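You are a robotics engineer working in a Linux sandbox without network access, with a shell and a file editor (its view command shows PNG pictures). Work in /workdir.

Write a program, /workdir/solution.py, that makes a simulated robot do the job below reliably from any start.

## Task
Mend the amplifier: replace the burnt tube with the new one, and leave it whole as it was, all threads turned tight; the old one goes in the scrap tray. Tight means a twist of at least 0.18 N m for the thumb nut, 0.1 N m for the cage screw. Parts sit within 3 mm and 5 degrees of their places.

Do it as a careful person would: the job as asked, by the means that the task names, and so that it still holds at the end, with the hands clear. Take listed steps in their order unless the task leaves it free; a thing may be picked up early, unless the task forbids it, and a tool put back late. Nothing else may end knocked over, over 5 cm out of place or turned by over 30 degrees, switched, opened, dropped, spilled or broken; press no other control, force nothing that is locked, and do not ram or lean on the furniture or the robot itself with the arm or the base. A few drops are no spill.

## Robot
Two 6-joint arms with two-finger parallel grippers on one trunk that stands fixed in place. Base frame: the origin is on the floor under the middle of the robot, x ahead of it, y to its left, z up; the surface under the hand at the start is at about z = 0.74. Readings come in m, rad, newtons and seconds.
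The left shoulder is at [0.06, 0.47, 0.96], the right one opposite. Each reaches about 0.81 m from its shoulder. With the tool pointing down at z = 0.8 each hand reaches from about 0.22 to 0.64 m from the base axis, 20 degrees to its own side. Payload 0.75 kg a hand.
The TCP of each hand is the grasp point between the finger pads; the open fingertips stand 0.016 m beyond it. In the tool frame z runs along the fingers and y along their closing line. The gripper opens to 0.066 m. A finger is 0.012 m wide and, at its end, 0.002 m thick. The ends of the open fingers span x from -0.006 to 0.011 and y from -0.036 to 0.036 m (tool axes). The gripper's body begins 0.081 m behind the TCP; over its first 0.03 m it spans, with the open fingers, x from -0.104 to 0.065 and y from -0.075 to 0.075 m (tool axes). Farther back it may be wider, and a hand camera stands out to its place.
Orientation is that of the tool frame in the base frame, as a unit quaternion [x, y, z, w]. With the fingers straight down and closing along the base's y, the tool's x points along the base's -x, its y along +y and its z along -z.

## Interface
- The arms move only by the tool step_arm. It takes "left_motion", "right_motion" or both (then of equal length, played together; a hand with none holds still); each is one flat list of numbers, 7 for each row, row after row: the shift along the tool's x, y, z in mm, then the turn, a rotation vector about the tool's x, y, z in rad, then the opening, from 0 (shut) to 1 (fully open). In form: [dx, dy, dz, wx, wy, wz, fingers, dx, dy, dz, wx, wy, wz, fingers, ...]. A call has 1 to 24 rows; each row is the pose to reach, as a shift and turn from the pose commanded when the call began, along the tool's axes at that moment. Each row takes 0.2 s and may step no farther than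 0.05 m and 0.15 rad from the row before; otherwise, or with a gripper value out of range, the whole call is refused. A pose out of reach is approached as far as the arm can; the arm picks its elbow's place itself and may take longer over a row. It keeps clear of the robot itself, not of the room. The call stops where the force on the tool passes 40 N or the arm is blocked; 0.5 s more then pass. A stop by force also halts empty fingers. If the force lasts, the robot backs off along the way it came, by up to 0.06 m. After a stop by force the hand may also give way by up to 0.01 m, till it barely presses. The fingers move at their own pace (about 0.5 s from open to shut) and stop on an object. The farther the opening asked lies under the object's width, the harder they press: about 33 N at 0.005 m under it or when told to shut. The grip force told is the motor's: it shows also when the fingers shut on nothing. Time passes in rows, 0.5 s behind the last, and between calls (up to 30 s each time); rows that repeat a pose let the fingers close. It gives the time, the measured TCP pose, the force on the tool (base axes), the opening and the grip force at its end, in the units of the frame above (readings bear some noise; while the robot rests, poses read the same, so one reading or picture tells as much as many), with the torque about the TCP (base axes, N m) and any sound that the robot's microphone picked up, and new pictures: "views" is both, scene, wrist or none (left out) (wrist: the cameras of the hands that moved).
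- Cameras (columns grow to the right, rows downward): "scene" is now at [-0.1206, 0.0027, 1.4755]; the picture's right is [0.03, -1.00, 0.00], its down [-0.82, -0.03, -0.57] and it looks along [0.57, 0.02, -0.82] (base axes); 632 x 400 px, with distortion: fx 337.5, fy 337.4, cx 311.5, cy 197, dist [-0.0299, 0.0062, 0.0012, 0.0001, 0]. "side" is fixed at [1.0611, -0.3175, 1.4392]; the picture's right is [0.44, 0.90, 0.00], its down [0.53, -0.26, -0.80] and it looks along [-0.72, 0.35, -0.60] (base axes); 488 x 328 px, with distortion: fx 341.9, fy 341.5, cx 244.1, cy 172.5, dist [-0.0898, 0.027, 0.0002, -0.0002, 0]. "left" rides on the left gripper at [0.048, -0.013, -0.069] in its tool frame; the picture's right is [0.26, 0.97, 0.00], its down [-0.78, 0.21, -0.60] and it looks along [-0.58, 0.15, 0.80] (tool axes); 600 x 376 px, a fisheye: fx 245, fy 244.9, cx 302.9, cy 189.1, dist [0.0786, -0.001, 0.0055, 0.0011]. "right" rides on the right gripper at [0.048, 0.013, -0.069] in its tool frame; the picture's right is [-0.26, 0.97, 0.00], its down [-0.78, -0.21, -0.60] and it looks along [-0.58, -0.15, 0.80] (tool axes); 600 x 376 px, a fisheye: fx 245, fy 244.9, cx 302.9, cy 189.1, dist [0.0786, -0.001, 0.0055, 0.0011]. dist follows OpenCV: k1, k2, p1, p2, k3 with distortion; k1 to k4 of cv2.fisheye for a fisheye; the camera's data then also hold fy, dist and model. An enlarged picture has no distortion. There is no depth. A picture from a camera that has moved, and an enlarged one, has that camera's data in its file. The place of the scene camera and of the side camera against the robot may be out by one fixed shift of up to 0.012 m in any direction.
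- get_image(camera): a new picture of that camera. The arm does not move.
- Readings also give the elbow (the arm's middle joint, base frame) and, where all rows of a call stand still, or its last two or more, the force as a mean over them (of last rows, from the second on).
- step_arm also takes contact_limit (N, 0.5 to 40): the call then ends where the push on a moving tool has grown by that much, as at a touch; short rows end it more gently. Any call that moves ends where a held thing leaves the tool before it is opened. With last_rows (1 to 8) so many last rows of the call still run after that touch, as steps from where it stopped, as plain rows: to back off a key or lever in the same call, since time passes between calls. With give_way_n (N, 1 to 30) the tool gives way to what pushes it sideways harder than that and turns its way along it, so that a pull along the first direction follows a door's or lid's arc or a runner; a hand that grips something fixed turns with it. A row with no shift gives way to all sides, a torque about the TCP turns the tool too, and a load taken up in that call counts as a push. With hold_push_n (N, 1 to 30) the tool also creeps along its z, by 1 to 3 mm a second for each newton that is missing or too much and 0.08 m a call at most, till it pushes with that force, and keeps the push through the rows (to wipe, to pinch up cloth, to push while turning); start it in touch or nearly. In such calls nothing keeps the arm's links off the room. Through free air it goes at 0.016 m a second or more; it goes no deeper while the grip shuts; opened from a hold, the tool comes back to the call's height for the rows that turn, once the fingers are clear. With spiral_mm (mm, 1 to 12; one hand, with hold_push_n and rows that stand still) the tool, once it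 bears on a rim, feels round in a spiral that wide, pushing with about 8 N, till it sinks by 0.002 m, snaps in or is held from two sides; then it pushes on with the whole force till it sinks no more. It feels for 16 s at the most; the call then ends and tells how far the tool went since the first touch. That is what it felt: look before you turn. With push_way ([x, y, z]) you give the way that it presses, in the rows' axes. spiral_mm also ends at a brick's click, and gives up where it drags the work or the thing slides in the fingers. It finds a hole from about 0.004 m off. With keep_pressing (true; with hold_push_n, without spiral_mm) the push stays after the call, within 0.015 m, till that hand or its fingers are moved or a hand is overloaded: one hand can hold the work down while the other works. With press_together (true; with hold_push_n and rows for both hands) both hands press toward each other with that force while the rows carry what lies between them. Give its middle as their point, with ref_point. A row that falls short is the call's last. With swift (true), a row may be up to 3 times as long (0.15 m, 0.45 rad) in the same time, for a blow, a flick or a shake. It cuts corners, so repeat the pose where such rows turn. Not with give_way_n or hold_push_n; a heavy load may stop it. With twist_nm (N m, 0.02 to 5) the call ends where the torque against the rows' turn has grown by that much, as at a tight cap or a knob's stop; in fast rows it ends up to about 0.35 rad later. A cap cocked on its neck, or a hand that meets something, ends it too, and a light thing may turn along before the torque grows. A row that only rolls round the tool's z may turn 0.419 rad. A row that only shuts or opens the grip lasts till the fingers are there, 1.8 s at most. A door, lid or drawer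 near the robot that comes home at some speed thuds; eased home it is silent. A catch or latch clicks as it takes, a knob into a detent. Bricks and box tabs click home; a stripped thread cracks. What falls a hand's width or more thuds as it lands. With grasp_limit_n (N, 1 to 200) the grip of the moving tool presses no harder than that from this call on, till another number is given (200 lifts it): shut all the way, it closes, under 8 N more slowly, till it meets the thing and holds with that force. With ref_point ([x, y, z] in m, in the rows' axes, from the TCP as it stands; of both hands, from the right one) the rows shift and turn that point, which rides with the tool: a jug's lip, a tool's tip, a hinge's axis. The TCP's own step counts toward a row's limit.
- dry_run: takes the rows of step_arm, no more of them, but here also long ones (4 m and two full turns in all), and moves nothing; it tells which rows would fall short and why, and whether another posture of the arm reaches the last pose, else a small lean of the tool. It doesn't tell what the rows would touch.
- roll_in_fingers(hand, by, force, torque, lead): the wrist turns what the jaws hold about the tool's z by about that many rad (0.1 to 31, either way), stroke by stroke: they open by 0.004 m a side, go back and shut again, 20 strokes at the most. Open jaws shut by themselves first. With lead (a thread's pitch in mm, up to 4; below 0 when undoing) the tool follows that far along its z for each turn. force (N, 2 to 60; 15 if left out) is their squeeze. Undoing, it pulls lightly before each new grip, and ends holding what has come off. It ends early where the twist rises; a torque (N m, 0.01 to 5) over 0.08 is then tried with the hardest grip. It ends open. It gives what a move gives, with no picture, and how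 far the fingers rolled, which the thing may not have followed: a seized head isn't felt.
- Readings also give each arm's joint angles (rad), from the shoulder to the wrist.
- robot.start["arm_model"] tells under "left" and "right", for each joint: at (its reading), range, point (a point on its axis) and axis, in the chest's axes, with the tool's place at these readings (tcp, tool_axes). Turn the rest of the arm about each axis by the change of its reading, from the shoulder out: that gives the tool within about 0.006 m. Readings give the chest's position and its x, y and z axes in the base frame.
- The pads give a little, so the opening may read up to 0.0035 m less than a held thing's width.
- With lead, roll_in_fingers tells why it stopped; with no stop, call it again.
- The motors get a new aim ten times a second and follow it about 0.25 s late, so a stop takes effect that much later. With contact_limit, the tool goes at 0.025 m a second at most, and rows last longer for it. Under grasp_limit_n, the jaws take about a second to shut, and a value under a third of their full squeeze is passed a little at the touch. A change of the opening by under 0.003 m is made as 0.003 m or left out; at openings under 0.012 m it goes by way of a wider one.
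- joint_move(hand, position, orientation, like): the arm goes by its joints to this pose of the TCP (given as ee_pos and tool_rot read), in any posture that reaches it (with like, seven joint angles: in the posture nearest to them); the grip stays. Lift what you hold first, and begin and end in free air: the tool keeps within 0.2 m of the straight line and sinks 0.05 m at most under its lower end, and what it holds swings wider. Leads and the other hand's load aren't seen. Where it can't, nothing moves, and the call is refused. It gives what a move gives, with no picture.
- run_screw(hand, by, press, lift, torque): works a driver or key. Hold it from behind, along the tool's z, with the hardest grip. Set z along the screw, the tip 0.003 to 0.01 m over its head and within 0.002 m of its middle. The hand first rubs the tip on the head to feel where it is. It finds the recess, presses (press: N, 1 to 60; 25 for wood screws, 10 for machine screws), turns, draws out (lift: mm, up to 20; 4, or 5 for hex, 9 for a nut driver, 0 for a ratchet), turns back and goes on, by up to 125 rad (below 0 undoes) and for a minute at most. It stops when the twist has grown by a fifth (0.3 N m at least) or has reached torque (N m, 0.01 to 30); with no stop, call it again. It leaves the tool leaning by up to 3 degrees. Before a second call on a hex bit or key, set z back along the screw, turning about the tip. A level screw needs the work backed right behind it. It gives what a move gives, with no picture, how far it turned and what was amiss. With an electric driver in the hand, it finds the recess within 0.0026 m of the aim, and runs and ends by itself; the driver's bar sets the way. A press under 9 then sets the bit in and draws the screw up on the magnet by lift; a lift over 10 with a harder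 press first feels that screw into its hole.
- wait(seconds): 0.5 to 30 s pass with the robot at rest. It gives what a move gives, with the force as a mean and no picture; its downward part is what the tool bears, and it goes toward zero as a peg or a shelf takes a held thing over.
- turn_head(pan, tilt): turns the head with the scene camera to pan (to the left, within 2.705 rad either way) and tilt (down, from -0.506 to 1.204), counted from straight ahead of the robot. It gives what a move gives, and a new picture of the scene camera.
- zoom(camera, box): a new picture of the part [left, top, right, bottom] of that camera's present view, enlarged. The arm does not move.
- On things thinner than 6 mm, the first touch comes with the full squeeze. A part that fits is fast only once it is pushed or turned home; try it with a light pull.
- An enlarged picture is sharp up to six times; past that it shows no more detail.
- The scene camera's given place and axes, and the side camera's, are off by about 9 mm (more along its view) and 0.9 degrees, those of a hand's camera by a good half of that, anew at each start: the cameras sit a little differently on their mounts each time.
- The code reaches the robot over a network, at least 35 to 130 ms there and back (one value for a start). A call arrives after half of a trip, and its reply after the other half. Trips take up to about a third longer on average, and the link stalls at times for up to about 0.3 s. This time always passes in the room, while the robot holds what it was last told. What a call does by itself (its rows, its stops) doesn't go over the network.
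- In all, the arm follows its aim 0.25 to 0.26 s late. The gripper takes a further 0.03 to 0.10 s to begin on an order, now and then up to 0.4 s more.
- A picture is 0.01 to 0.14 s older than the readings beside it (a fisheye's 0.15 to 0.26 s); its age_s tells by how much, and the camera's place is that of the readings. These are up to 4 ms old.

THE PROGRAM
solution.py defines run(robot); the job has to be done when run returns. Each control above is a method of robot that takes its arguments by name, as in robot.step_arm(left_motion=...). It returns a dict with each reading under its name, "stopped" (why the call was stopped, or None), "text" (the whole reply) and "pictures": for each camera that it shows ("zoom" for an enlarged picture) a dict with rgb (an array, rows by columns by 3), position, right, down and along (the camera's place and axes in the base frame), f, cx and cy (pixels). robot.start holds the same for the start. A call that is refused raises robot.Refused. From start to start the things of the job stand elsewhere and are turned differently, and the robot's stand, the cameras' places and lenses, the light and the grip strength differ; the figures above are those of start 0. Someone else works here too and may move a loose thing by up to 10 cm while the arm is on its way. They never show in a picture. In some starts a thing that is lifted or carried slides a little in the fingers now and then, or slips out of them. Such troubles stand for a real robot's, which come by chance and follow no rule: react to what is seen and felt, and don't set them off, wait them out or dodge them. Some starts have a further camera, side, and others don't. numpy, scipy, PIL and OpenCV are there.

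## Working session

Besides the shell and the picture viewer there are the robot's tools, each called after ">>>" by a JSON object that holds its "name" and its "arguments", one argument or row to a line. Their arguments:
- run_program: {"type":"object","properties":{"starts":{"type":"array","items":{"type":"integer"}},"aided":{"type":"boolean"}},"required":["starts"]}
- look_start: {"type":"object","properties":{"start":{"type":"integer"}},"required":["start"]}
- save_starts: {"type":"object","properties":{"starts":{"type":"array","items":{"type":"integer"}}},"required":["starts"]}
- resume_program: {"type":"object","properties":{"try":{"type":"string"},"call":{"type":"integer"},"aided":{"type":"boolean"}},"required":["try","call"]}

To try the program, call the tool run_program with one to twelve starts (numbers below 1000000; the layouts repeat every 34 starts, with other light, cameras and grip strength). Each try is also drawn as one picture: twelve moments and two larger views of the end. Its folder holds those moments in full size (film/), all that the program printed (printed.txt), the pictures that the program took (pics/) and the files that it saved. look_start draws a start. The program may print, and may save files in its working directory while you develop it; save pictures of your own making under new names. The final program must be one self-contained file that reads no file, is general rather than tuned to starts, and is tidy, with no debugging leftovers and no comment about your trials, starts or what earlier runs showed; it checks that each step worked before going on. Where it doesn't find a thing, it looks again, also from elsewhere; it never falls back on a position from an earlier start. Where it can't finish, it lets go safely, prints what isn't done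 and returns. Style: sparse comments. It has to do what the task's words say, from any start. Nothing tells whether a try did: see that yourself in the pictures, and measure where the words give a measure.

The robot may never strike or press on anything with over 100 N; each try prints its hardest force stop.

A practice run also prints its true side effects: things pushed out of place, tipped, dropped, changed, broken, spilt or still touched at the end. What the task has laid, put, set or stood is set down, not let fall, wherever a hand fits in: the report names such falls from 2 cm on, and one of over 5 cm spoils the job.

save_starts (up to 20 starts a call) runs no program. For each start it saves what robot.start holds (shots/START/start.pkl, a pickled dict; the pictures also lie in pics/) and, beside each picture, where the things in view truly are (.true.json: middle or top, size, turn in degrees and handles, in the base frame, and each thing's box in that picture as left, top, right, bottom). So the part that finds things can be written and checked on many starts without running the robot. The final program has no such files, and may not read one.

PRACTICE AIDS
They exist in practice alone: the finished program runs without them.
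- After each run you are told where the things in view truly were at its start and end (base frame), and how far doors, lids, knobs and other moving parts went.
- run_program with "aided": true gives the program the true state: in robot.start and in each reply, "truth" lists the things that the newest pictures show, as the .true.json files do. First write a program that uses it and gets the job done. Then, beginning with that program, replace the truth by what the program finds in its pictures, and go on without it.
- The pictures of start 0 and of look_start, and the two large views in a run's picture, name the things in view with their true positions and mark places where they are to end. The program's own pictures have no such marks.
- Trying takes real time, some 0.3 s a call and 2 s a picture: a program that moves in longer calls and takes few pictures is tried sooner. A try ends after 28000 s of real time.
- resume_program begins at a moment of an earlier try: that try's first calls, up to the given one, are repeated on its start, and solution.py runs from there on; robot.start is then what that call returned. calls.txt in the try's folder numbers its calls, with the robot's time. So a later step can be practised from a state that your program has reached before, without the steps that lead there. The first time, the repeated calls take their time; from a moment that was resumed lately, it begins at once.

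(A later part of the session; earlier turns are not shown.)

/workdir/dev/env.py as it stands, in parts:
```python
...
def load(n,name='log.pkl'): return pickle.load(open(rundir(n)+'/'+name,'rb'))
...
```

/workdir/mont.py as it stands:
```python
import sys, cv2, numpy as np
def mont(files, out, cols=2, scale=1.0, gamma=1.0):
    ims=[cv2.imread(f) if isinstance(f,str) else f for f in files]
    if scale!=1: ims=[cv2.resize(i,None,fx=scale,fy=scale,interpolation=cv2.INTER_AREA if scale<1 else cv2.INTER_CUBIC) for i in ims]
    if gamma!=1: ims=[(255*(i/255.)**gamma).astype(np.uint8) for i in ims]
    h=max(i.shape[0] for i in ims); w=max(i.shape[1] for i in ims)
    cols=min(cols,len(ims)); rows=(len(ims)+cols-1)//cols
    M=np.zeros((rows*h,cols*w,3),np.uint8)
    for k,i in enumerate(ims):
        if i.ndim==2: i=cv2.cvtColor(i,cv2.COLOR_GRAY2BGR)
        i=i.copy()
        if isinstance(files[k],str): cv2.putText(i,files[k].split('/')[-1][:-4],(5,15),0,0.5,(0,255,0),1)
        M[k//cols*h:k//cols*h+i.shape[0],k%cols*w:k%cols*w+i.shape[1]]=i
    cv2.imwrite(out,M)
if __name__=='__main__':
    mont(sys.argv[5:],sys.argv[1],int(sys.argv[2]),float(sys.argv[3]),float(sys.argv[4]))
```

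>>> {"name": "run_program", "arguments": {
  "starts": [430,431,434,436,437,440,438,439,444,445,449,456]
}}

```text
start 430: the program ran to its end; ended at 1346 s after 730 calls; force stops 0; side effects: none; picture: runs/082_start430/film.png
truly, at the start (base frame, m): tube retainer bar middle [0.359, 0.084, 0.879], turned -90.0 degrees; tube cage middle [0.359, 0.06, 0.873], turned -90.0 degrees; rectifier tube middle [0.359, -0.006, 0.838], turned -90.0 degrees; tube middle [0.359, 0.048, 0.842], turned -90.0 degrees; tube middle [0.332, -0.195, 0.755], turned -90.0 degrees; thumb nut middle [0.359, 0.084, 0.893], turned -90.0 degrees; cage screw middle [0.359, 0.168, 0.916], turned -90.0 degrees; cage screw middle [0.359, -0.048, 0.916], turned -90.0 degrees; burnt tube middle [0.359, 0.12, 0.842], turned -90.0 degrees; scrap top [0.505, -0.319, 0.744], turned -118.0 degrees; tube power amplifier middle [0.395, 0.06, 0.829], turned -90.0 degrees; cross screwdriver middle [0.45, -0.161, 0.755], turned -19.0 degrees; scrap tray middle [0.505, -0.319, 0.756], turned -118.0 degrees
truly, at the end (base frame, m): tube retainer bar middle [0.36, 0.083, 0.879], turned -90.0 degrees; tube cage middle [0.359, 0.06, 0.873], turned -90.0 degrees; rectifier tube middle [0.359, -0.006, 0.838], turned -90.0 degrees; tube middle [0.359, 0.048, 0.842], turned -90.0 degrees; tube middle [0.359, 0.12, 0.842], turned -89.0 degrees; thumb nut middle [0.359, 0.084, 0.893], turned -7.0 degrees; cage screw middle [0.359, 0.168, 0.916], turned 23.0 degrees; cage screw middle [0.359, -0.048, 0.916], turned 26.0 degrees; burnt tube middle [0.504, -0.32, 0.76], turned -169.0 degrees; scrap top [0.505, -0.319, 0.744], turned -118.0 degrees; scrap tray middle [0.505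, -0.319, 0.756], turned -118.0 degrees; cross screwdriver middle [0.45, -0.161, 0.755], turned -19.0 degrees; medium diffuser block middle [0.53, -0.585, 0.778], turned 95.0 degrees; tube power amplifier middle [0.395, 0.06, 0.829], turned -90.0 degrees
The amplifier is mended.

start 431: the program ran to its end; ended at 1275 s after 723 calls; force stops 0; side effects: none; picture: runs/082_start431/film.png
truly, at the start (base frame, m): tube retainer bar middle [0.409, 0.034, 0.879], turned -90.0 degrees; tube cage middle [0.409, 0.01, 0.873], turned -90.0 degrees; rectifier tube middle [0.409, -0.056, 0.838], turned -90.0 degrees; tube middle [0.409, -0.002, 0.842], turned -90.0 degrees; tube middle [0.296, -0.1, 0.755], turned -3.0 degrees; thumb nut middle [0.409, 0.034, 0.893], turned -90.0 degrees; cage screw middle [0.409, 0.118, 0.916], turned -90.0 degrees; cage screw middle [0.409, -0.098, 0.916], turned -90.0 degrees; burnt tube middle [0.409, 0.07, 0.842], turned -90.0 degrees; scrap top [0.498, -0.338, 0.744], turned -101.0 degrees; tube power amplifier middle [0.445, 0.01, 0.829], turned -90.0 degrees; cross screwdriver middle [0.474, -0.192, 0.755], turned -11.0 degrees; scrap tray middle [0.498, -0.338, 0.756], turned -101.0 degrees
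truly, at the end (base frame, m): tube retainer bar middle [0.41, 0.034, 0.879], turned -90.0 degrees; tube cage middle [0.409, 0.01, 0.873], turned -90.0 degrees; rectifier tube middle [0.409, -0.056, 0.838], turned -90.0 degrees; tube middle [0.409, -0.002, 0.842], turned -90.0 degrees; tube middle [0.409, 0.07, 0.842], turned -90.0 degrees; thumb nut middle [0.409, 0.034, 0.893], turned -7.0 degrees; cage screw middle [0.409, -0.098, 0.916], turned 39.0 degrees; burnt tube middle [0.492, -0.34, 0.76], turned -177.0 degrees; scrap top [0.498, -0.338, 0.744], turned -101.0 degrees; scrap tray middle [0.498, -0.338, 0.756], turned -101.0 degrees; cross screwdriver middle [0.474, -0.192, 0.755], turned -11.0 degrees
The amplifier is mended.

start 434: the program ran to its end; ended at 1302 s after 772 calls; force stops 0; side effects: none; picture: runs/082_start434/film.png
truly, at the start (base frame, m): tube retainer bar middle [0.359, 0.084, 0.879], turned -90.0 degrees; tube cage middle [0.359, 0.06, 0.873], turned -90.0 degrees; rectifier tube middle [0.359, -0.006, 0.838], turned -90.0 degrees; tube middle [0.359, 0.048, 0.842], turned -90.0 degrees; tube middle [0.298, -0.247, 0.755], turned 58.0 degrees; thumb nut middle [0.359, 0.084, 0.893], turned -90.0 degrees; cage screw middle [0.359, 0.168, 0.916], turned -90.0 degrees; cage screw middle [0.359, -0.048, 0.916], turned -90.0 degrees; burnt tube middle [0.359, 0.12, 0.842], turned -90.0 degrees; scrap top [0.464, -0.303, 0.744], turned -104.0 degrees; tube power amplifier middle [0.395, 0.06, 0.829], turned -90.0 degrees; cross screwdriver middle [0.416, -0.138, 0.755], turned 5.0 degrees; scrap tray middle [0.464, -0.303, 0.756], turned -104.0 degrees; leaflet middle [0.657, 0.136, 0.873], turned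 -82.0 degrees
truly, at the end (base frame, m): tube retainer bar middle [0.36, 0.084, 0.879], turned -91.0 degrees; tube cage middle [0.359, 0.06, 0.873], turned -90.0 degrees; rectifier tube middle [0.359, -0.006, 0.838], turned -90.0 degrees; tube middle [0.359, 0.048, 0.842], turned -90.0 degrees; tube middle [0.359, 0.12, 0.842], turned -91.0 degrees; thumb nut middle [0.359, 0.084, 0.893], turned -12.0 degrees; cage screw middle [0.359, 0.168, 0.916], turned 4.0 degrees; cage screw middle [0.359, -0.048, 0.916], turned 11.0 degrees; burnt tube middle [0.462, -0.304, 0.76], turned -179.0 degrees; scrap top [0.464, -0.303, 0.744], turned -104.0 degrees; scrap tray middle [0.464, -0.303, 0.756], turned -104.0 degrees; cross screwdriver middle [0.416, -0.138, 0.755], turned 5.0 degrees; medium diffuser block middle [0.53, -0.585, 0.778], turned 95.0 degrees; tube power amplifier middle [0.395, 0.06, 0.829], turned -90.0 degrees
The amplifier is mended.

start 436: the program ran to its end; ended at 1238 s after 711 calls; force stops 0; side effects: none; picture: runs/082_start436/film.png
truly, at the start (base frame, m): tube retainer bar middle [0.359, 0.084, 0.879], turned -90.0 degrees; tube cage middle [0.359, 0.06, 0.873], turned -90.0 degrees; rectifier tube middle [0.359, -0.006, 0.838], turned -90.0 degrees; tube middle [0.359, 0.048, 0.842], turned -90.0 degrees; tube middle [0.306, -0.232, 0.755], turned -6.0 degrees; thumb nut middle [0.359, 0.084, 0.893], turned -90.0 degrees; cage screw middle [0.359, 0.168, 0.916], turned -90.0 degrees; cage screw middle [0.359, -0.048, 0.916], turned -90.0 degrees; burnt tube middle [0.359, 0.12, 0.842], turned -90.0 degrees; scrap top [0.453, -0.279, 0.744], turned -69.0 degrees; tube power amplifier middle [0.395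, 0.06, 0.829], turned -90.0 degrees; cross screwdriver middle [0.468, -0.152, 0.755], turned 0.0 degrees; scrap tray middle [0.453, -0.279, 0.756], turned -69.0 degrees; leaflet middle [0.652, 0.107, 0.873], turned -80.0 degrees
truly, at the end (base frame, m): tube retainer bar middle [0.358, 0.084, 0.879], turned -88.0 degrees; tube cage middle [0.359, 0.06, 0.873], turned -90.0 degrees; rectifier tube middle [0.359, -0.006, 0.838], turned -90.0 degrees; tube middle [0.359, 0.048, 0.842], turned -90.0 degrees; tube middle [0.359, 0.12, 0.842], turned -91.0 degrees; thumb nut middle [0.359, 0.084, 0.893], turned -12.0 degrees; cage screw middle [0.359, 0.168, 0.916], turned 33.0 degrees; cage screw middle [0.359, -0.048, 0.916], turned 28.0 degrees; burnt tube middle [0.45, -0.28, 0.76], turned -156.0 degrees; scrap top [0.453, -0.279, 0.744], turned -69.0 degrees; scrap tray middle [0.453, -0.279, 0.756], turned -69.0 degrees; cross screwdriver middle [0.468, -0.152, 0.755], turned 0.0 degrees; medium diffuser block middle [0.53, -0.585, 0.778], turned 95.0 degrees; tube power amplifier middle [0.395, 0.06, 0.829], turned -90.0 degrees
The amplifier is mended.

start 437: the program ran to its end; ended at 1230 s after 699 calls; force stops 0; side effects: none; picture: runs/082_start437/film.png
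truly, at the start (base frame, m): tube retainer bar middle [0.359, -0.016, 0.879], turned -90.0 degrees; tube cage middle [0.359, -0.04, 0.873], turned -90.0 degrees; rectifier tube middle [0.359, -0.106, 0.838], turned -90.0 degrees; tube middle [0.359, -0.052, 0.842], turned -90.0 degrees; tube middle [0.295, -0.419, 0.755], turned -66.0 degrees; thumb nut middle [0.359, -0.016, 0.893], turned -90.0 degrees; cage screw middle [0.359, 0.068, 0.916], turned -90.0 degrees; cage screw middle [0.359, -0.148, 0.916], turned -90.0 degrees; burnt tube middle [0.359, 0.02, 0.842], turned -90.0 degrees; scrap top [0.456, -0.4, 0.744], turned -78.0 degrees; tube power amplifier middle [0.395, -0.04, 0.829], turned -90.0 degrees; cross screwdriver middle [0.399, -0.242, 0.755], turned -10.0 degrees; scrap tray middle [0.456, -0.4, 0.756], turned -78.0 degrees
truly, at the end (base frame, m): tube retainer bar middle [0.359, -0.016, 0.879], turned -90.0 degrees; tube cage middle [0.359, -0.04, 0.873], turned -90.0 degrees; rectifier tube middle [0.359, -0.106, 0.838], turned -90.0 degrees; tube middle [0.359, -0.052, 0.842], turned -90.0 degrees; tube middle [0.359, 0.02, 0.842], turned -90.0 degrees; thumb nut middle [0.359, -0.016, 0.893], turned -29.0 degrees; cage screw middle [0.359, -0.148, 0.916], turned 38.0 degrees; burnt tube middle [0.449, -0.399, 0.76], turned 127.0 degrees; scrap top [0.456, -0.4, 0.744], turned -78.0 degrees; cross screwdriver middle [0.399, -0.242, 0.755], turned -10.0 degrees; scrap tray middle [0.456, -0.4, 0.756], turned -78.0 degrees; tube power amplifier middle [0.395, -0.04, 0.829], turned -90.0 degrees
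The amplifier is mended.

start 440: the program ran to its end; ended at 1395 s after 756 calls; force stops 0; side effects: none; picture: runs/082_start440/film.png
truly, at the start (base frame, m): tube retainer bar middle [0.359, 0.084, 0.879], turned -90.0 degrees; tube cage middle [0.359, 0.06, 0.873], turned -90.0 degrees; rectifier tube middle [0.359, -0.006, 0.838], turned -90.0 degrees; tube middle [0.359, 0.048, 0.842], turned -90.0 degrees; tube middle [0.282, -0.215, 0.756], turned 121.0 degrees; thumb nut middle [0.359, 0.084, 0.893], turned -90.0 degrees; cage screw middle [0.359, 0.168, 0.916], turned -90.0 degrees; cage screw middle [0.359, -0.048, 0.916], turned -90.0 degrees; burnt tube middle [0.359, 0.12, 0.842], turned -90.0 degrees; scrap top [0.523, -0.266, 0.744], turned -94.0 degrees; tube power amplifier middle [0.395, 0.06, 0.829], turned -90.0 degrees; cross screwdriver middle [0.435, -0.151, 0.755], turned -12.0 degrees; scrap tray middle [0.523, -0.266, 0.756], turned -94.0 degrees; leaflet middle [0.68, 0.077, 0.873], turned -85.0 degrees
truly, at the end (base frame, m): tube retainer bar middle [0.359, 0.084, 0.879], turned -90.0 degrees; tube cage middle [0.359, 0.06, 0.873], turned -90.0 degrees; rectifier tube middle [0.359, -0.006, 0.838], turned -90.0 degrees; tube middle [0.359, 0.048, 0.842], turned -90.0 degrees; tube middle [0.359, 0.12, 0.842], turned -90.0 degrees; thumb nut middle [0.359, 0.084, 0.893], turned -9.0 degrees; cage screw middle [0.359, -0.048, 0.916], turned 22.0 degrees; burnt tube middle [0.518, -0.267, 0.76], turned 163.0 degrees; scrap top [0.523, -0.266, 0.744], turned -94.0 degrees; scrap tray middle [0.523, -0.266, 0.756], turned -94.0 degrees; cross screwdriver middle [0.435, -0.151, 0.755], turned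 -12.0 degrees; medium diffuser block middle [0.53, -0.585, 0.778], turned 95.0 degrees; tube power amplifier middle [0.395, 0.06, 0.829], turned -90.0 degrees
The amplifier is mended.

start 438: the program ran to its end; ended at 1282 s after 700 calls; force stops 0; side effects: none; picture: runs/082_start438/film.png
truly, at the start (base frame, m): tube retainer bar middle [0.359, 0.084, 0.879], turned -90.0 degrees; tube cage middle [0.359, 0.06, 0.873], turned -90.0 degrees; rectifier tube middle [0.359, -0.006, 0.838], turned -90.0 degrees; tube middle [0.359, 0.048, 0.842], turned -90.0 degrees; tube middle [0.302, -0.24, 0.755], turned -13.0 degrees; thumb nut middle [0.359, 0.084, 0.893], turned -90.0 degrees; cage screw middle [0.359, 0.168, 0.916], turned -90.0 degrees; cage screw middle [0.359, -0.048, 0.916], turned -90.0 degrees; burnt tube middle [0.359, 0.12, 0.842], turned -90.0 degrees; scrap top [0.526, -0.313, 0.744], turned -89.0 degrees; tube power amplifier middle [0.395, 0.06, 0.829], turned -90.0 degrees; cross screwdriver middle [0.458, -0.167, 0.755], turned -12.0 degrees; scrap tray middle [0.526, -0.313, 0.756], turned -89.0 degrees; leaflet middle [0.629, 0.162, 0.873], turned -89.0 degrees
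truly, at the end (base frame, m): tube retainer bar middle [0.36, 0.084, 0.879], turned -90.0 degrees; tube cage middle [0.359, 0.06, 0.873], turned -90.0 degrees; rectifier tube middle [0.359, -0.006, 0.838], turned -90.0 degrees; tube middle [0.359, 0.048, 0.842], turned -90.0 degrees; tube middle [0.359, 0.12, 0.842], turned -91.0 degrees; thumb nut middle [0.359, 0.084, 0.893], turned -12.0 degrees; cage screw middle [0.359, 0.168, 0.916], turned 29.0 degrees; cage screw middle [0.359, -0.048, 0.916], turned 27.0 degrees; burnt tube middle [0.52, -0.313, 0.76], turned -178.0 degrees; scrap top [0.526, -0.313, 0.744], turned -89.0 degrees; scrap tray middle [0.526, -0.313, 0.756], turned -89.0 degrees; cross screwdriver middle [0.458, -0.167, 0.755], turned -12.0 degrees; medium diffuser block middle [0.53, -0.585, 0.778], turned 95.0 degrees; tube power amplifier middle [0.395, 0.06, 0.829], turned -90.0 degrees
The amplifier is mended.

start 439: the program ran to its end; ended at 1339 s after 725 calls; force stops 0; side effects: none; picture: runs/082_start439/film.png
truly, at the start (base frame, m): tube retainer bar middle [0.336, 0.172, 0.879], turned -45.0 degrees; tube cage middle [0.353, 0.155, 0.873], turned -45.0 degrees; rectifier tube middle [0.4, 0.108, 0.838], turned -45.0 degrees; tube middle [0.361, 0.146, 0.842], turned -45.0 degrees; tube middle [0.385, -0.03, 0.755], turned -86.0 degrees; thumb nut middle [0.336, 0.172, 0.893], turned -45.0 degrees; cage screw middle [0.276, 0.231, 0.916], turned -45.0 degrees; cage screw middle [0.429, 0.078, 0.916], turned -45.0 degrees; burnt tube middle [0.31, 0.197, 0.842], turned -45.0 degrees; scrap top [0.613, -0.096, 0.744], turned 130.0 degrees; tube power amplifier middle [0.378, 0.18, 0.829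], turned -45.0 degrees; leaflet middle [0.588, 0.344, 0.873], turned -41.0 degrees; cross screwdriver middle [0.562, 0.045, 0.755], turned 43.0 degrees
truly, at the end (base frame, m): tube retainer bar middle [0.337, 0.172, 0.879], turned -45.0 degrees; tube cage middle [0.353, 0.155, 0.873], turned -45.0 degrees; rectifier tube middle [0.399, 0.108, 0.838], turned -45.0 degrees; tube middle [0.361, 0.146, 0.842], turned -45.0 degrees; tube middle [0.31, 0.197, 0.842], turned -45.0 degrees; thumb nut middle [0.336, 0.172, 0.893], turned 48.0 degrees; cage screw middle [0.276, 0.231, 0.916], turned 76.0 degrees; cage screw middle [0.429, 0.078, 0.916], turned 74.0 degrees; burnt tube middle [0.598, -0.104, 0.76], turned -32.0 degrees; scrap top [0.613, -0.096, 0.744], turned 130.0 degrees; tube power amplifier middle [0.378, 0.18, 0.829], turned -45.0 degrees; leaflet middle [0.588, 0.344, 0.873], turned -41.0 degrees
The amplifier is mended.

start 444: the program ran to its end; ended at 1425 s after 765 calls; force stops 0; side effects: none; picture: runs/082_start444/film.png
truly, at the start (base frame, m): tube retainer bar middle [0.409, 0.034, 0.879], turned -90.0 degrees; tube cage middle [0.409, 0.01, 0.873], turned -90.0 degrees; rectifier tube middle [0.409, -0.056, 0.838], turned -90.0 degrees; tube middle [0.409, -0.002, 0.842], turned -90.0 degrees; tube middle [0.358, -0.345, 0.755], turned 163.0 degrees; thumb nut middle [0.409, 0.034, 0.893], turned -90.0 degrees; cage screw middle [0.409, 0.118, 0.916], turned -90.0 degrees; burnt tube middle [0.409, 0.07, 0.842], turned -90.0 degrees; scrap top [0.49, -0.359, 0.744], turned -90.0 degrees; tube power amplifier middle [0.445, 0.01, 0.829], turned -90.0 degrees; cross screwdriver middle [0.551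, -0.192, 0.755], turned 0.0 degrees; scrap tray middle [0.49, -0.359, 0.756], turned -90.0 degrees
truly, at the end (base frame, m): tube retainer bar middle [0.409, 0.034, 0.879], turned -90.0 degrees; tube cage middle [0.409, 0.009, 0.873], turned -90.0 degrees; rectifier tube middle [0.409, -0.056, 0.838], turned -90.0 degrees; tube middle [0.409, -0.002, 0.842], turned -90.0 degrees; tube middle [0.409, 0.07, 0.842], turned -90.0 degrees; thumb nut middle [0.409, 0.034, 0.893], turned -7.0 degrees; cage screw middle [0.409, -0.098, 0.916], turned -7.0 degrees; burnt tube middle [0.479, -0.36, 0.76], turned -167.0 degrees; scrap top [0.49, -0.359, 0.744], turned -90.0 degrees; scrap tray middle [0.49, -0.359, 0.756], turned -90.0 degrees; cross screwdriver middle [0.551, -0.192, 0.755], turned 0.0 degrees
The amplifier is mended.

start 445: the program ran to its end; ended at 1614 s after 837 calls; force stops 0; side effects: none; picture: runs/082_start445/film.png
truly, at the start (base frame, m): tube retainer bar middle [0.359, 0.084, 0.879], turned -90.0 degrees; tube cage middle [0.359, 0.06, 0.873], turned -90.0 degrees; rectifier tube middle [0.359, -0.006, 0.838], turned -90.0 degrees; tube middle [0.359, 0.048, 0.842], turned -90.0 degrees; tube middle [0.235, -0.061, 0.755], turned 88.0 degrees; thumb nut middle [0.359, 0.084, 0.893], turned -90.0 degrees; cage screw middle [0.359, 0.168, 0.916], turned -90.0 degrees; cage screw middle [0.359, -0.048, 0.916], turned -90.0 degrees; burnt tube middle [0.359, 0.12, 0.842], turned -90.0 degrees; scrap top [0.466, -0.286, 0.744], turned -62.0 degrees; tube power amplifier middle [0.395, 0.06, 0.829], turned -90.0 degrees; cross screwdriver middle [0.506, -0.144, 0.755], turned -7.0 degrees; scrap tray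 middle [0.466, -0.286, 0.756], turned -62.0 degrees; leaflet middle [0.655, 0.138, 0.873], turned -90.0 degrees
truly, at the end (base frame, m): tube retainer bar middle [0.36, 0.083, 0.879], turned -90.0 degrees; tube cage middle [0.359, 0.06, 0.873], turned -90.0 degrees; rectifier tube middle [0.359, -0.006, 0.838], turned -90.0 degrees; tube middle [0.359, 0.048, 0.842], turned -90.0 degrees; tube middle [0.359, 0.12, 0.842], turned -90.0 degrees; thumb nut middle [0.359, 0.084, 0.893], turned -16.0 degrees; cage screw middle [0.359, 0.168, 0.916], turned 33.0 degrees; cage screw middle [0.359, -0.048, 0.916], turned 25.0 degrees; burnt tube middle [0.464, -0.287, 0.76], turned -167.0 degrees; scrap top [0.466, -0.286, 0.744], turned -62.0 degrees; scrap tray middle [0.466, -0.286, 0.756], turned -62.0 degrees; medium diffuser block middle [0.53, -0.585, 0.778], turned 95.0 degrees; cross screwdriver middle [0.506, -0.144, 0.755], turned -7.0 degrees; tube power amplifier middle [0.395, 0.06, 0.829], turned -90.0 degrees
The amplifier is mended.

start 449: the program ran to its end; ended at 1268 s after 689 calls; force stops 1, the hardest at 40 N; side effects: none; picture: runs/082_start449/film.png
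truly, at the start (base frame, m): tube retainer bar middle [0.359, -0.016, 0.879], turned -90.0 degrees; tube cage middle [0.359, -0.04, 0.873], turned -90.0 degrees; rectifier tube middle [0.359, -0.106, 0.838], turned -90.0 degrees; tube middle [0.359, -0.052, 0.842], turned -90.0 degrees; tube middle [0.321, -0.457, 0.755], turned -41.0 degrees; thumb nut middle [0.359, -0.016, 0.893], turned -90.0 degrees; cage screw middle [0.359, 0.068, 0.916], turned -90.0 degrees; cage screw middle [0.359, -0.148, 0.916], turned -90.0 degrees; burnt tube middle [0.359, 0.02, 0.842], turned -90.0 degrees; scrap top [0.48, -0.35, 0.744], turned -93.0 degrees; tube power amplifier middle [0.395, -0.04, 0.829], turned -90.0 degrees; leaflet middle [0.633, 0.056, 0.873], turned -92.0 degrees; cross screwdriver middle [0.453, -0.246, 0.755], turned 8.0 degrees
truly, at the end (base frame, m): tube retainer bar middle [0.359, -0.016, 0.879], turned -89.0 degrees; tube cage middle [0.359, -0.04, 0.873], turned -90.0 degrees; rectifier tube middle [0.359, -0.106, 0.838], turned -90.0 degrees; tube middle [0.359, -0.052, 0.842], turned -90.0 degrees; tube middle [0.359, 0.02, 0.842], turned -91.0 degrees; thumb nut middle [0.359, -0.016, 0.893], turned 7.0 degrees; cage screw middle [0.359, 0.068, 0.916], turned 36.0 degrees; cage screw middle [0.359, -0.148, 0.916], turned 27.0 degrees; burnt tube middle [0.474, -0.352, 0.76], turned 157.0 degrees; scrap top [0.48, -0.35, 0.744], turned -93.0 degrees; scrap tray middle [0.48, -0.35, 0.756], turned -93.0 degrees; cross screwdriver middle [0.453, -0.246, 0.755], turned 8.0 degrees; tube power amplifier middle [0.395, -0.04, 0.829], turned -90.0 degrees
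The amplifier is mended.

start 456: the program ran to its end; ended at 1646 s after 1025 calls; force stops 0; side effects: pa cage on the floor; pa screw0 on the floor; pa screw1 on the floor; picture: runs/082_start456/film.png
truly, at the start (base frame, m): tube retainer bar middle [0.459, 0.084, 0.879], turned -90.0 degrees; tube cage middle [0.459, 0.06, 0.873], turned -90.0 degrees; rectifier tube middle [0.459, -0.006, 0.838], turned -90.0 degrees; tube middle [0.459, 0.048, 0.842], turned -90.0 degrees; tube middle [0.388, -0.091, 0.755], turned 53.0 degrees; thumb nut middle [0.459, 0.084, 0.893], turned -90.0 degrees; cage screw middle [0.459, 0.168, 0.916], turned -90.0 degrees; cage screw middle [0.459, -0.048, 0.916], turned -90.0 degrees; burnt tube middle [0.459, 0.12, 0.842], turned -90.0 degrees; scrap top [0.575, -0.272, 0.744], turned -108.0 degrees; tube power amplifier middle [0.495, 0.06, 0.829], turned -90.0 degrees; cross screwdriver middle [0.529, -0.148, 0.755], turned 0.0 degrees
truly, at the end (base frame, m): tube retainer bar middle [0.459, 0.084, 0.879], turned -90.0 degrees; tube cage middle [0.192, 1.066, 0.051], turned 103.0 degrees; rectifier tube middle [0.459, -0.006, 0.838], turned -90.0 degrees; tube middle [0.459, 0.048, 0.842], turned -90.0 degrees; tube middle [0.459, 0.12, 0.842], turned -91.0 degrees; thumb nut middle [0.459, 0.084, 0.893], turned 1.0 degrees; cage screw middle [-0.565, 1.511, 0.004], turned 153.0 degrees; burnt tube middle [0.572, -0.273, 0.76], turned 132.0 degrees; scrap top [0.575, -0.272, 0.744], turned -108.0 degrees; scrap tray middle [0.575, -0.272, 0.756], turned -108.0 degrees; cross screwdriver middle [0.529, -0.148, 0.755], turned 0.0 degrees
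plug the new tube in: the new tube does not sit well in the fingers
put the cage back: something has slipped out of the left hand
put the cage back: the fingers did not get hold
put the cage back: the fingers did not get hold
put the cage back: the fingers did not get hold
put the cage back: the fingers did not get hold
Not done: put the cage back; tighten the left cage screw; tighten the right cage screw
```

```bash
cd /workdir; ls runs/082_start456 runs/082_start456/film; ls runs/082_start456/pics | wc -l; tail -330 runs/082_start456/calls.txt | head -5 | cut -c1-250; grep -n -i "left the\|thud\|heard" runs/082_start456/calls.txt | cut -c1-260 | tail -20
```

```text
runs/082_start456:
calls.txt
film
film.png
pics
printed.txt
solution.py

runs/082_start456/film:
00_0s.png
01_43s.png
02_117s.png
03_175s.png
04_252s.png
05_398s.png
06_550s.png
07_836s.png
08_978s.png
09_1147s.png
10_1414s.png
11_1646s.png
524
696 1147.0 s zoom
697 1149.0 s step_arm
698 1149.1 s zoom
699 1150.0 s step_arm
700 1151.0 s step_arm
```

View /workdir/runs/082_start456/film.png

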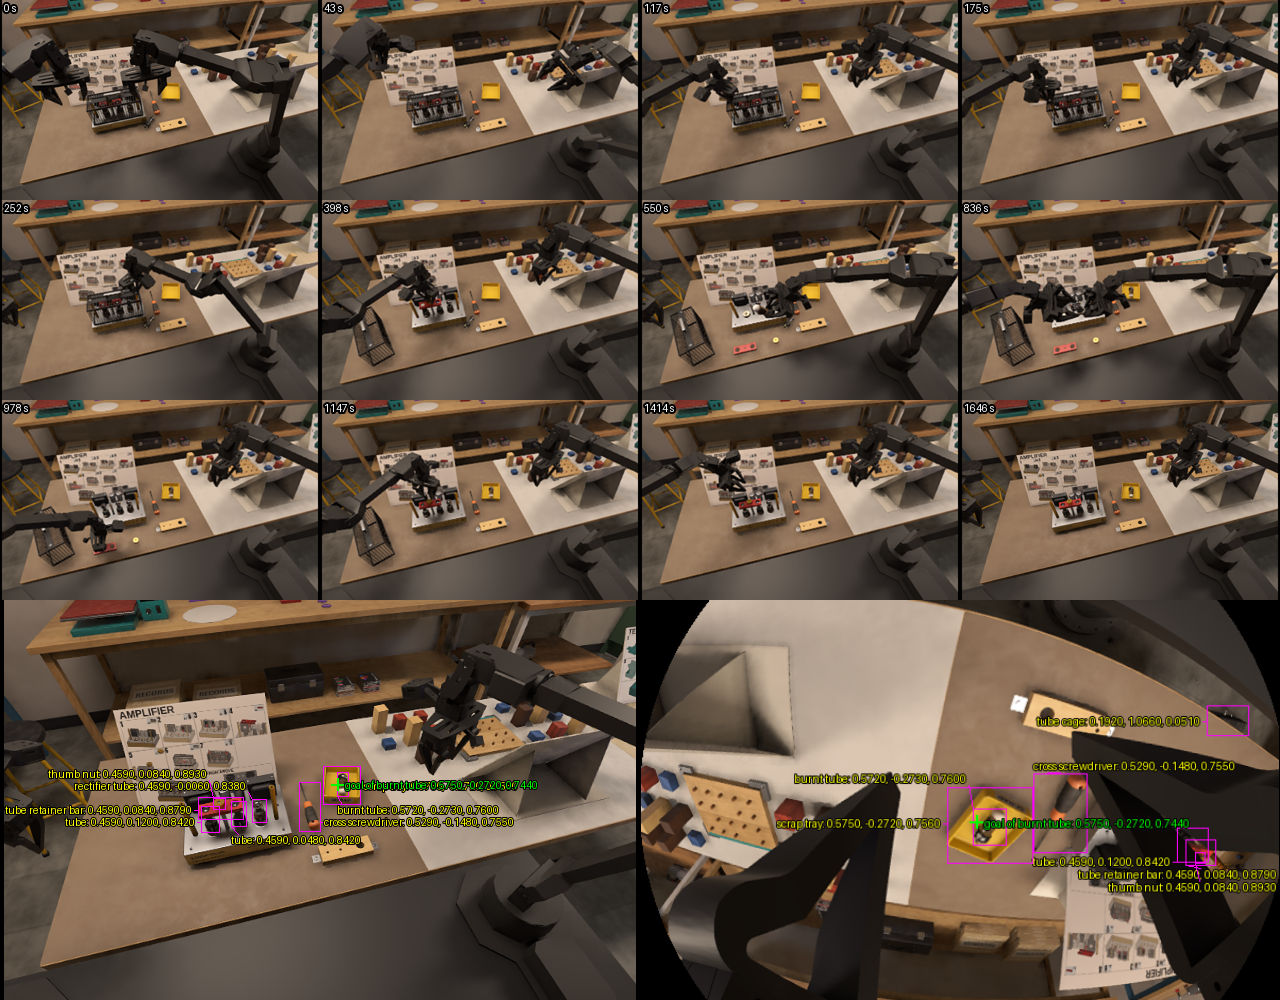

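```bash
cd /workdir; sed -n '740,800p' runs/082_start456/calls.txt | awk '{printf "%s:%s:%s  ", $1,$2,$4} END{print ""}'; ls runs/082_start456/pics | tail -130 | grep png | tr '\n' ' '; cat runs/082_start456/printed.txt
```

```text
740:1221.8:step_arm  741:1221.9:get_image  742:1224.2:step_arm  743:1224.2:get_image  744:1225.5:step_arm  745:1229.5:step_arm  746:1229.6:get_image  747:1231.7:step_arm  748:1231.8:get_image  749:1233.8:step_arm  750:1233.9:get_image  751:1235.0:step_arm  752:1235.8:step_arm  753:1239.2:step_arm  754:1239.3:get_image  755:1242.6:step_arm  756:1242.7:get_image  757:1245.7:step_arm  758:1245.8:get_image  759:1249.5:step_arm  760:1249.6:get_image  761:1251.8:step_arm  762:1251.9:get_image  763:1254.1:step_arm  764:1254.2:get_image  765:1255.4:step_arm  766:1259.5:step_arm  767:1259.5:get_image  768:1261.6:step_arm  769:1261.7:get_image  770:1263.7:step_arm  771:1264.0:get_image  772:1265.1:step_arm  773:1265.9:step_arm  774:1269.3:step_arm  775:1269.4:get_image  776:1272.7:step_arm  777:1272.8:get_image  778:1275.8:step_arm  779:1275.9:get_image  780:1279.5:step_arm  781:1279.7:get_image  782:1281.9:step_arm  783:1282.0:get_image  784:1284.2:step_arm  785:1284.3:get_image  786:1285.5:step_arm  787:1286.7:step_arm  788:1291.3:step_arm  789:1293.1:step_arm  790:1294.9:step_arm  791:1296.0:step_arm  792:1297.0:step_arm  793:1298.4:step_arm  794:1299.4:step_arm  795:1300.8:step_arm  796:1301.6:step_arm  797:1302.6:step_arm  798:1306.1:step_arm  799:1306.2:get_image  800:1308.2:step_arm  
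817_left.png 819_left.png 822_left.png 824_left.png 826_left.png 830_left.png 832_left.png 835_left.png 837_left.png 839_left.png 841_left.png 855_left.png 857_left.png 859_left.png 864_left.png 866_left.png 868_left.png 870_left.png 872_left.png 874_left.png 877_left.png 880_left.png 882_left.png 886_left.png 888_left.png 890_left.png 892_left.png 894_left.png 896_left.png 899_left.png 901_left.png 903_left.png 907_left.png 909_left.png 911_left.png 913_left.png 915_left.png 917_left.png 933_left.png 935_left.png 937_left.png 942_left.png 944_left.png 946_left.png 948_left.png 950_left.png 952_left.png 955_left.png 957_left.png 959_left.png 963_left.png 965_left.png 967_left.png 969_left.png 971_left.png 973_left.png 976_left.png 978_left.png 981_left.png 985_left.png 987_left.png 989_left.png 991_left.png 993_left.png 995_left.png plug the new tube in: the new tube does not sit well in the fingers
put the cage back: something has slipped out of the left hand
put the cage back: the fingers did not get hold
put the cage back: the fingers did not get hold
put the cage back: the fingers did not get hold
put the cage back: the fingers did not get hold
Not done: put the cage back; tighten the left cage screw; tighten the right cage screw
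```

```bash
cd /workdir; sed -n '712,742p' runs/082_start456/calls.txt | awk '{printf "%s:%s:%s  ", $1,$2,$4} END{print ""}'; ls runs/082_start456/pics | grep png | awk -F_ '$1>700 && $1<775' | tr '\n' ' '; cat runs/082_start456/pics/739_left.json | head -c 700
```

```text
712:1171.6:step_arm  713:1173.5:step_arm  714:1175.3:step_arm  715:1176.3:step_arm  716:1179.3:step_arm  717:1185.3:step_arm  718:1186.1:step_arm  719:1187.6:step_arm  720:1188.6:step_arm  721:1189.8:step_arm  722:1190.6:joint_move  723:1194.0:step_arm  724:1194.1:get_image  725:1196.2:step_arm  726:1196.2:get_image  727:1198.3:step_arm  728:1198.4:get_image  729:1199.4:step_arm  730:1200.2:step_arm  731:1205.7:step_arm  732:1209.3:step_arm  733:1209.4:get_image  734:1212.6:step_arm  735:1212.7:get_image  736:1215.7:step_arm  737:1215.8:get_image  738:1219.5:step_arm  739:1219.6:get_image  740:1221.8:step_arm  741:1221.9:get_image  742:1224.2:step_arm  
747_zoom.png 750_zoom.png 752_zoom.png 756_left.png 758_left.png 760_left.png cat: runs/082_start456/pics/739_left.json: No such file or directory
```

```bash
cd /workdir; ls runs/082_start456/pics | grep png | sort -n | tail -125 | head -60 | tr '\n' ' '; head -c 600 runs/082_start456/pics/756_left.json; grep -c . runs/082_start456/calls.txt; head -3 runs/082_start456/calls.txt; sed -n '700,712p' runs/082_start456/calls.txt | awk '{printf "%s:%s:%s  ", $1,$2,$4} END{print ""}'
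```

```text
631_zoom.png 633_zoom.png 645_zoom.png 648_left.png 650_left.png 652_left.png 661_zoom.png 669_left.png 671_left.png 673_left.png 683_zoom.png 747_zoom.png 750_zoom.png 752_zoom.png 756_left.png 758_left.png 760_left.png 778_left.png 780_left.png 782_left.png 788_left.png 790_left.png 792_left.png 794_left.png 796_left.png 798_left.png 801_left.png 803_left.png 805_left.png 809_left.png 811_left.png 813_left.png 815_left.png 817_left.png 819_left.png 822_left.png 824_left.png 826_left.png 830_left.png 832_left.png 835_left.png 837_left.png 839_left.png 841_left.png 855_left.png 857_left.png 859_left.png 864_left.png 866_left.png 868_left.png 870_left.png 872_left.png 874_left.png 877_left.png 880_left.png 882_left.png 886_left.png 888_left.png 890_left.png 892_left.png {"position": [0.4306, 0.3488, 1.0716], "right": [-0.8226, -0.5669, 0.0434], "down": [-0.4625, 0.7117, 0.5288], "along": [-0.3306, 0.415, -0.8476], "f": 245.0, "cx": 302.9, "cy": 189.1, "fy": 244.9, "dist": [0.0786, -0.001, 0.0055, 0.0011], "model": "fisheye", "age_s": 0.196}1025
1 0.8 s joint_move
2 1.6 s joint_move
3 7.2 s step_arm
700:1151.0:step_arm  701:1154.9:step_arm  702:1155.0:get_image  703:1157.1:step_arm  704:1157.2:get_image  705:1159.2:step_arm  706:1159.3:get_image  707:1159.7:dry_run  708:1160.7:step_arm  709:1166.2:step_arm  710:1168.0:step_arm  711:1169.8:step_arm  712:1171.6:step_arm  
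```

```bash
cd /workdir; rm -f v/a.png; python - <<'EOF'
import cv2,numpy as np,json
d='runs/082_start456/pics/'
ims=[]
for n in (756,758,760,778,780,782):
    im=cv2.imread(d+f'{n}_left.png'); j=json.load(open(d+f'{n}_left.json')); print(n,j['position'])
    ims.append((255*(im/255.)**0.75).astype(np.uint8))
cv2.imwrite('v/a.png',np.vstack([np.hstack(ims[:3]),np.hstack(ims[3:])]))
EOF
```

```text
756 [0.4306, 0.3488, 1.0716]
758 [0.3525, 0.3856, 1.0673]
760 [0.423, 0.434, 1.0637]
778 [0.4843, 0.1505, 1.0689]
780 [0.3991, 0.1439, 1.0716]
782 [0.4463, 0.0724, 1.0756]
```

View /workdir/v/a.png

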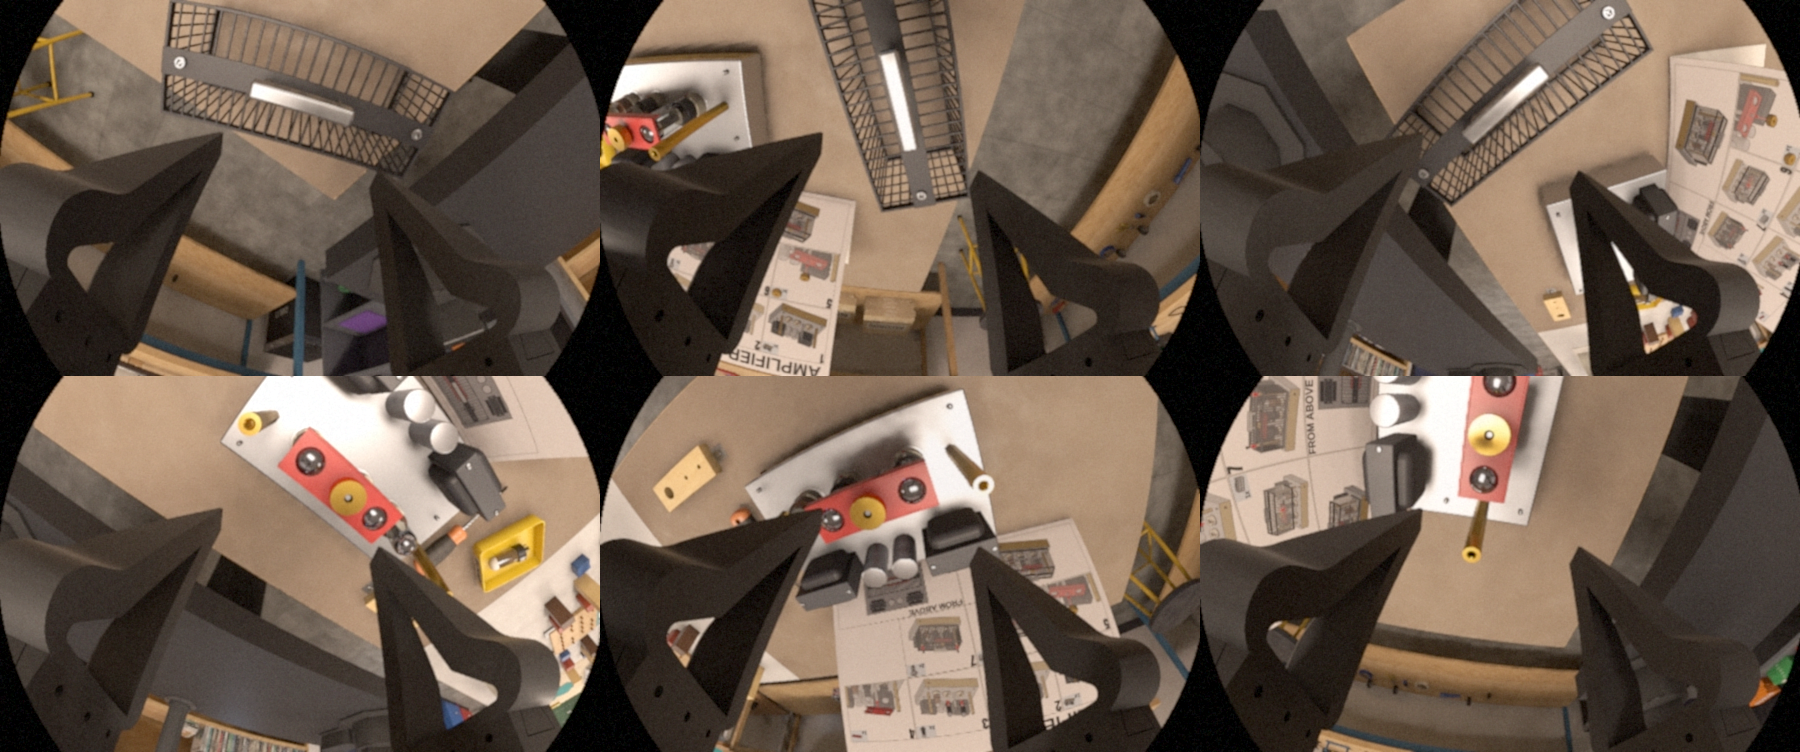

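```bash
cd /workdir; ls dev | tr '\n' ' '; grep -n "def extra" -A6 dev/env.py | cut -c1-250; awk '/===== d0/{p=1} /===== d1/{p=0} p' runs/081_start425/log.txt | grep "roll<t" | sed -E 's/tip=[^]]*\]//; s/tilt=[^]]*\]//; s/F=[^]]*\]//' | cut -c1-260 | tail -14
```

```text
__pycache__ aimchk.py ba.pkl ba.py base.py cal cg.py cg2.py design.py drv.py env.py fa.py fb.py fit.py fric.py fric2.py ft.py ft2.py key.py key2.py lag.py lay.py lean.py lg.sh ll.py m1.py p1.py pk.py pr.py sfm.py t1.py t_a.py t_cagefit.py t_cal.py t_heads.py t_leaf.py t_lean.py t_ncc.py t_ncc2.py t_park.py t_park2.py t_park3.py t_seat.py t_sh.py t_sh2.py tm.py tm2.py tracks.pkl 82:def extra(r):
83-    return ' | '.join(l for l in r['text'].split('\n') if not l.startswith(('clock','left_','right_','chest','head','left joints','right joints')))
84-def st(a,tag='',r=None):
85-    print(f'{tag:10s} t={a.cell.reply["clock"]:.0f} tip',(apply(a.pose,[0,0,0.0162])*1000).round(1),'tilt',np.degrees(a.pose[:2,2]).round(1),f'q6={a.q[5]:.2f} w={a.width*1000:.1f} sq={a.squeeze}',a.force,a.moment,(r['stopped'] or '') if r else '',
86-def tr(r,name): return [(t['centre'],t['yaw'],t['tilt']) for t in r.get('truth',[]) if t['name']==name]
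87-def pack(v):
88-    return dict(rgb=v.rgb,focal=v.focal,centre=v.centre,model=v.model,dist=v.dist,pose=v.pose.copy(),tool=v.tool,opening=getattr(v,'opening',0.066),side=getattr(v.owner,'side',None))
802 1431.3 l roll<twist<do_up n=8   q6=-0.374 bend=1.01 w=9.5 sq=33  
806 1443.4 l roll<turn<do_up n=15   q6=-2.885 bend=1.01 w=9.3 sq=33  
811 1453.1 l roll<turn<do_up n=15   q6=2.713 bend=1.02 w=9.9 sq=32  stopped in row 3 (left hand): the torque grew by the amount asked; the commanded pose is now the measured one
817 1461.1 l roll<twist<do_up n=6   q6=0.202 bend=1.01 w=9.7 sq=33  
821 1469.0 l roll<twist<do_up n=8   q6=-0.391 bend=1.00 w=9.2 sq=33  
825 1475.7 l roll<turn<do_up n=15   q6=2.706 bend=1.02 w=9.9 sq=33  stopped in row 3 (left hand): the torque grew by the amount asked; the commanded pose is now the measured one
836 1494.3 l roll<twist<do_up n=6   q6=0.213 bend=1.01 w=9.5 sq=33  
840 1502.1 l roll<twist<do_up n=8   q6=-0.375 bend=1.01 w=9.5 sq=33  
844 1510.2 l roll<turn<do_up n=15   q6=1.417 bend=1.01 w=9.0 sq=33  stopped in row 6 (left hand): the torque grew by the amount asked; the commanded pose is now the measured one
851 1519.6 l roll<twist<do_up n=6   q6=0.216 bend=1.01 w=9.6 sq=33  
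855 1526.8 l roll<twist<do_up n=8   q6=-0.261 bend=1.01 w=9.6 sq=33  stopped in row 8 (left hand): the torque grew by the amount asked; the commanded pose is now the measured one
862 1535.8 l roll<twist<do_up n=4   q6=-0.943 bend=1.01 w=9.5 sq=33  
866 1541.4 l roll<twist<do_up n=4   q6=-1.632 bend=1.01 w=8.9 sq=33  
872 1551.0 l roll<twist<do_up n=4   q6=-1.876 bend=1.02 w=9.6 sq=33  
```

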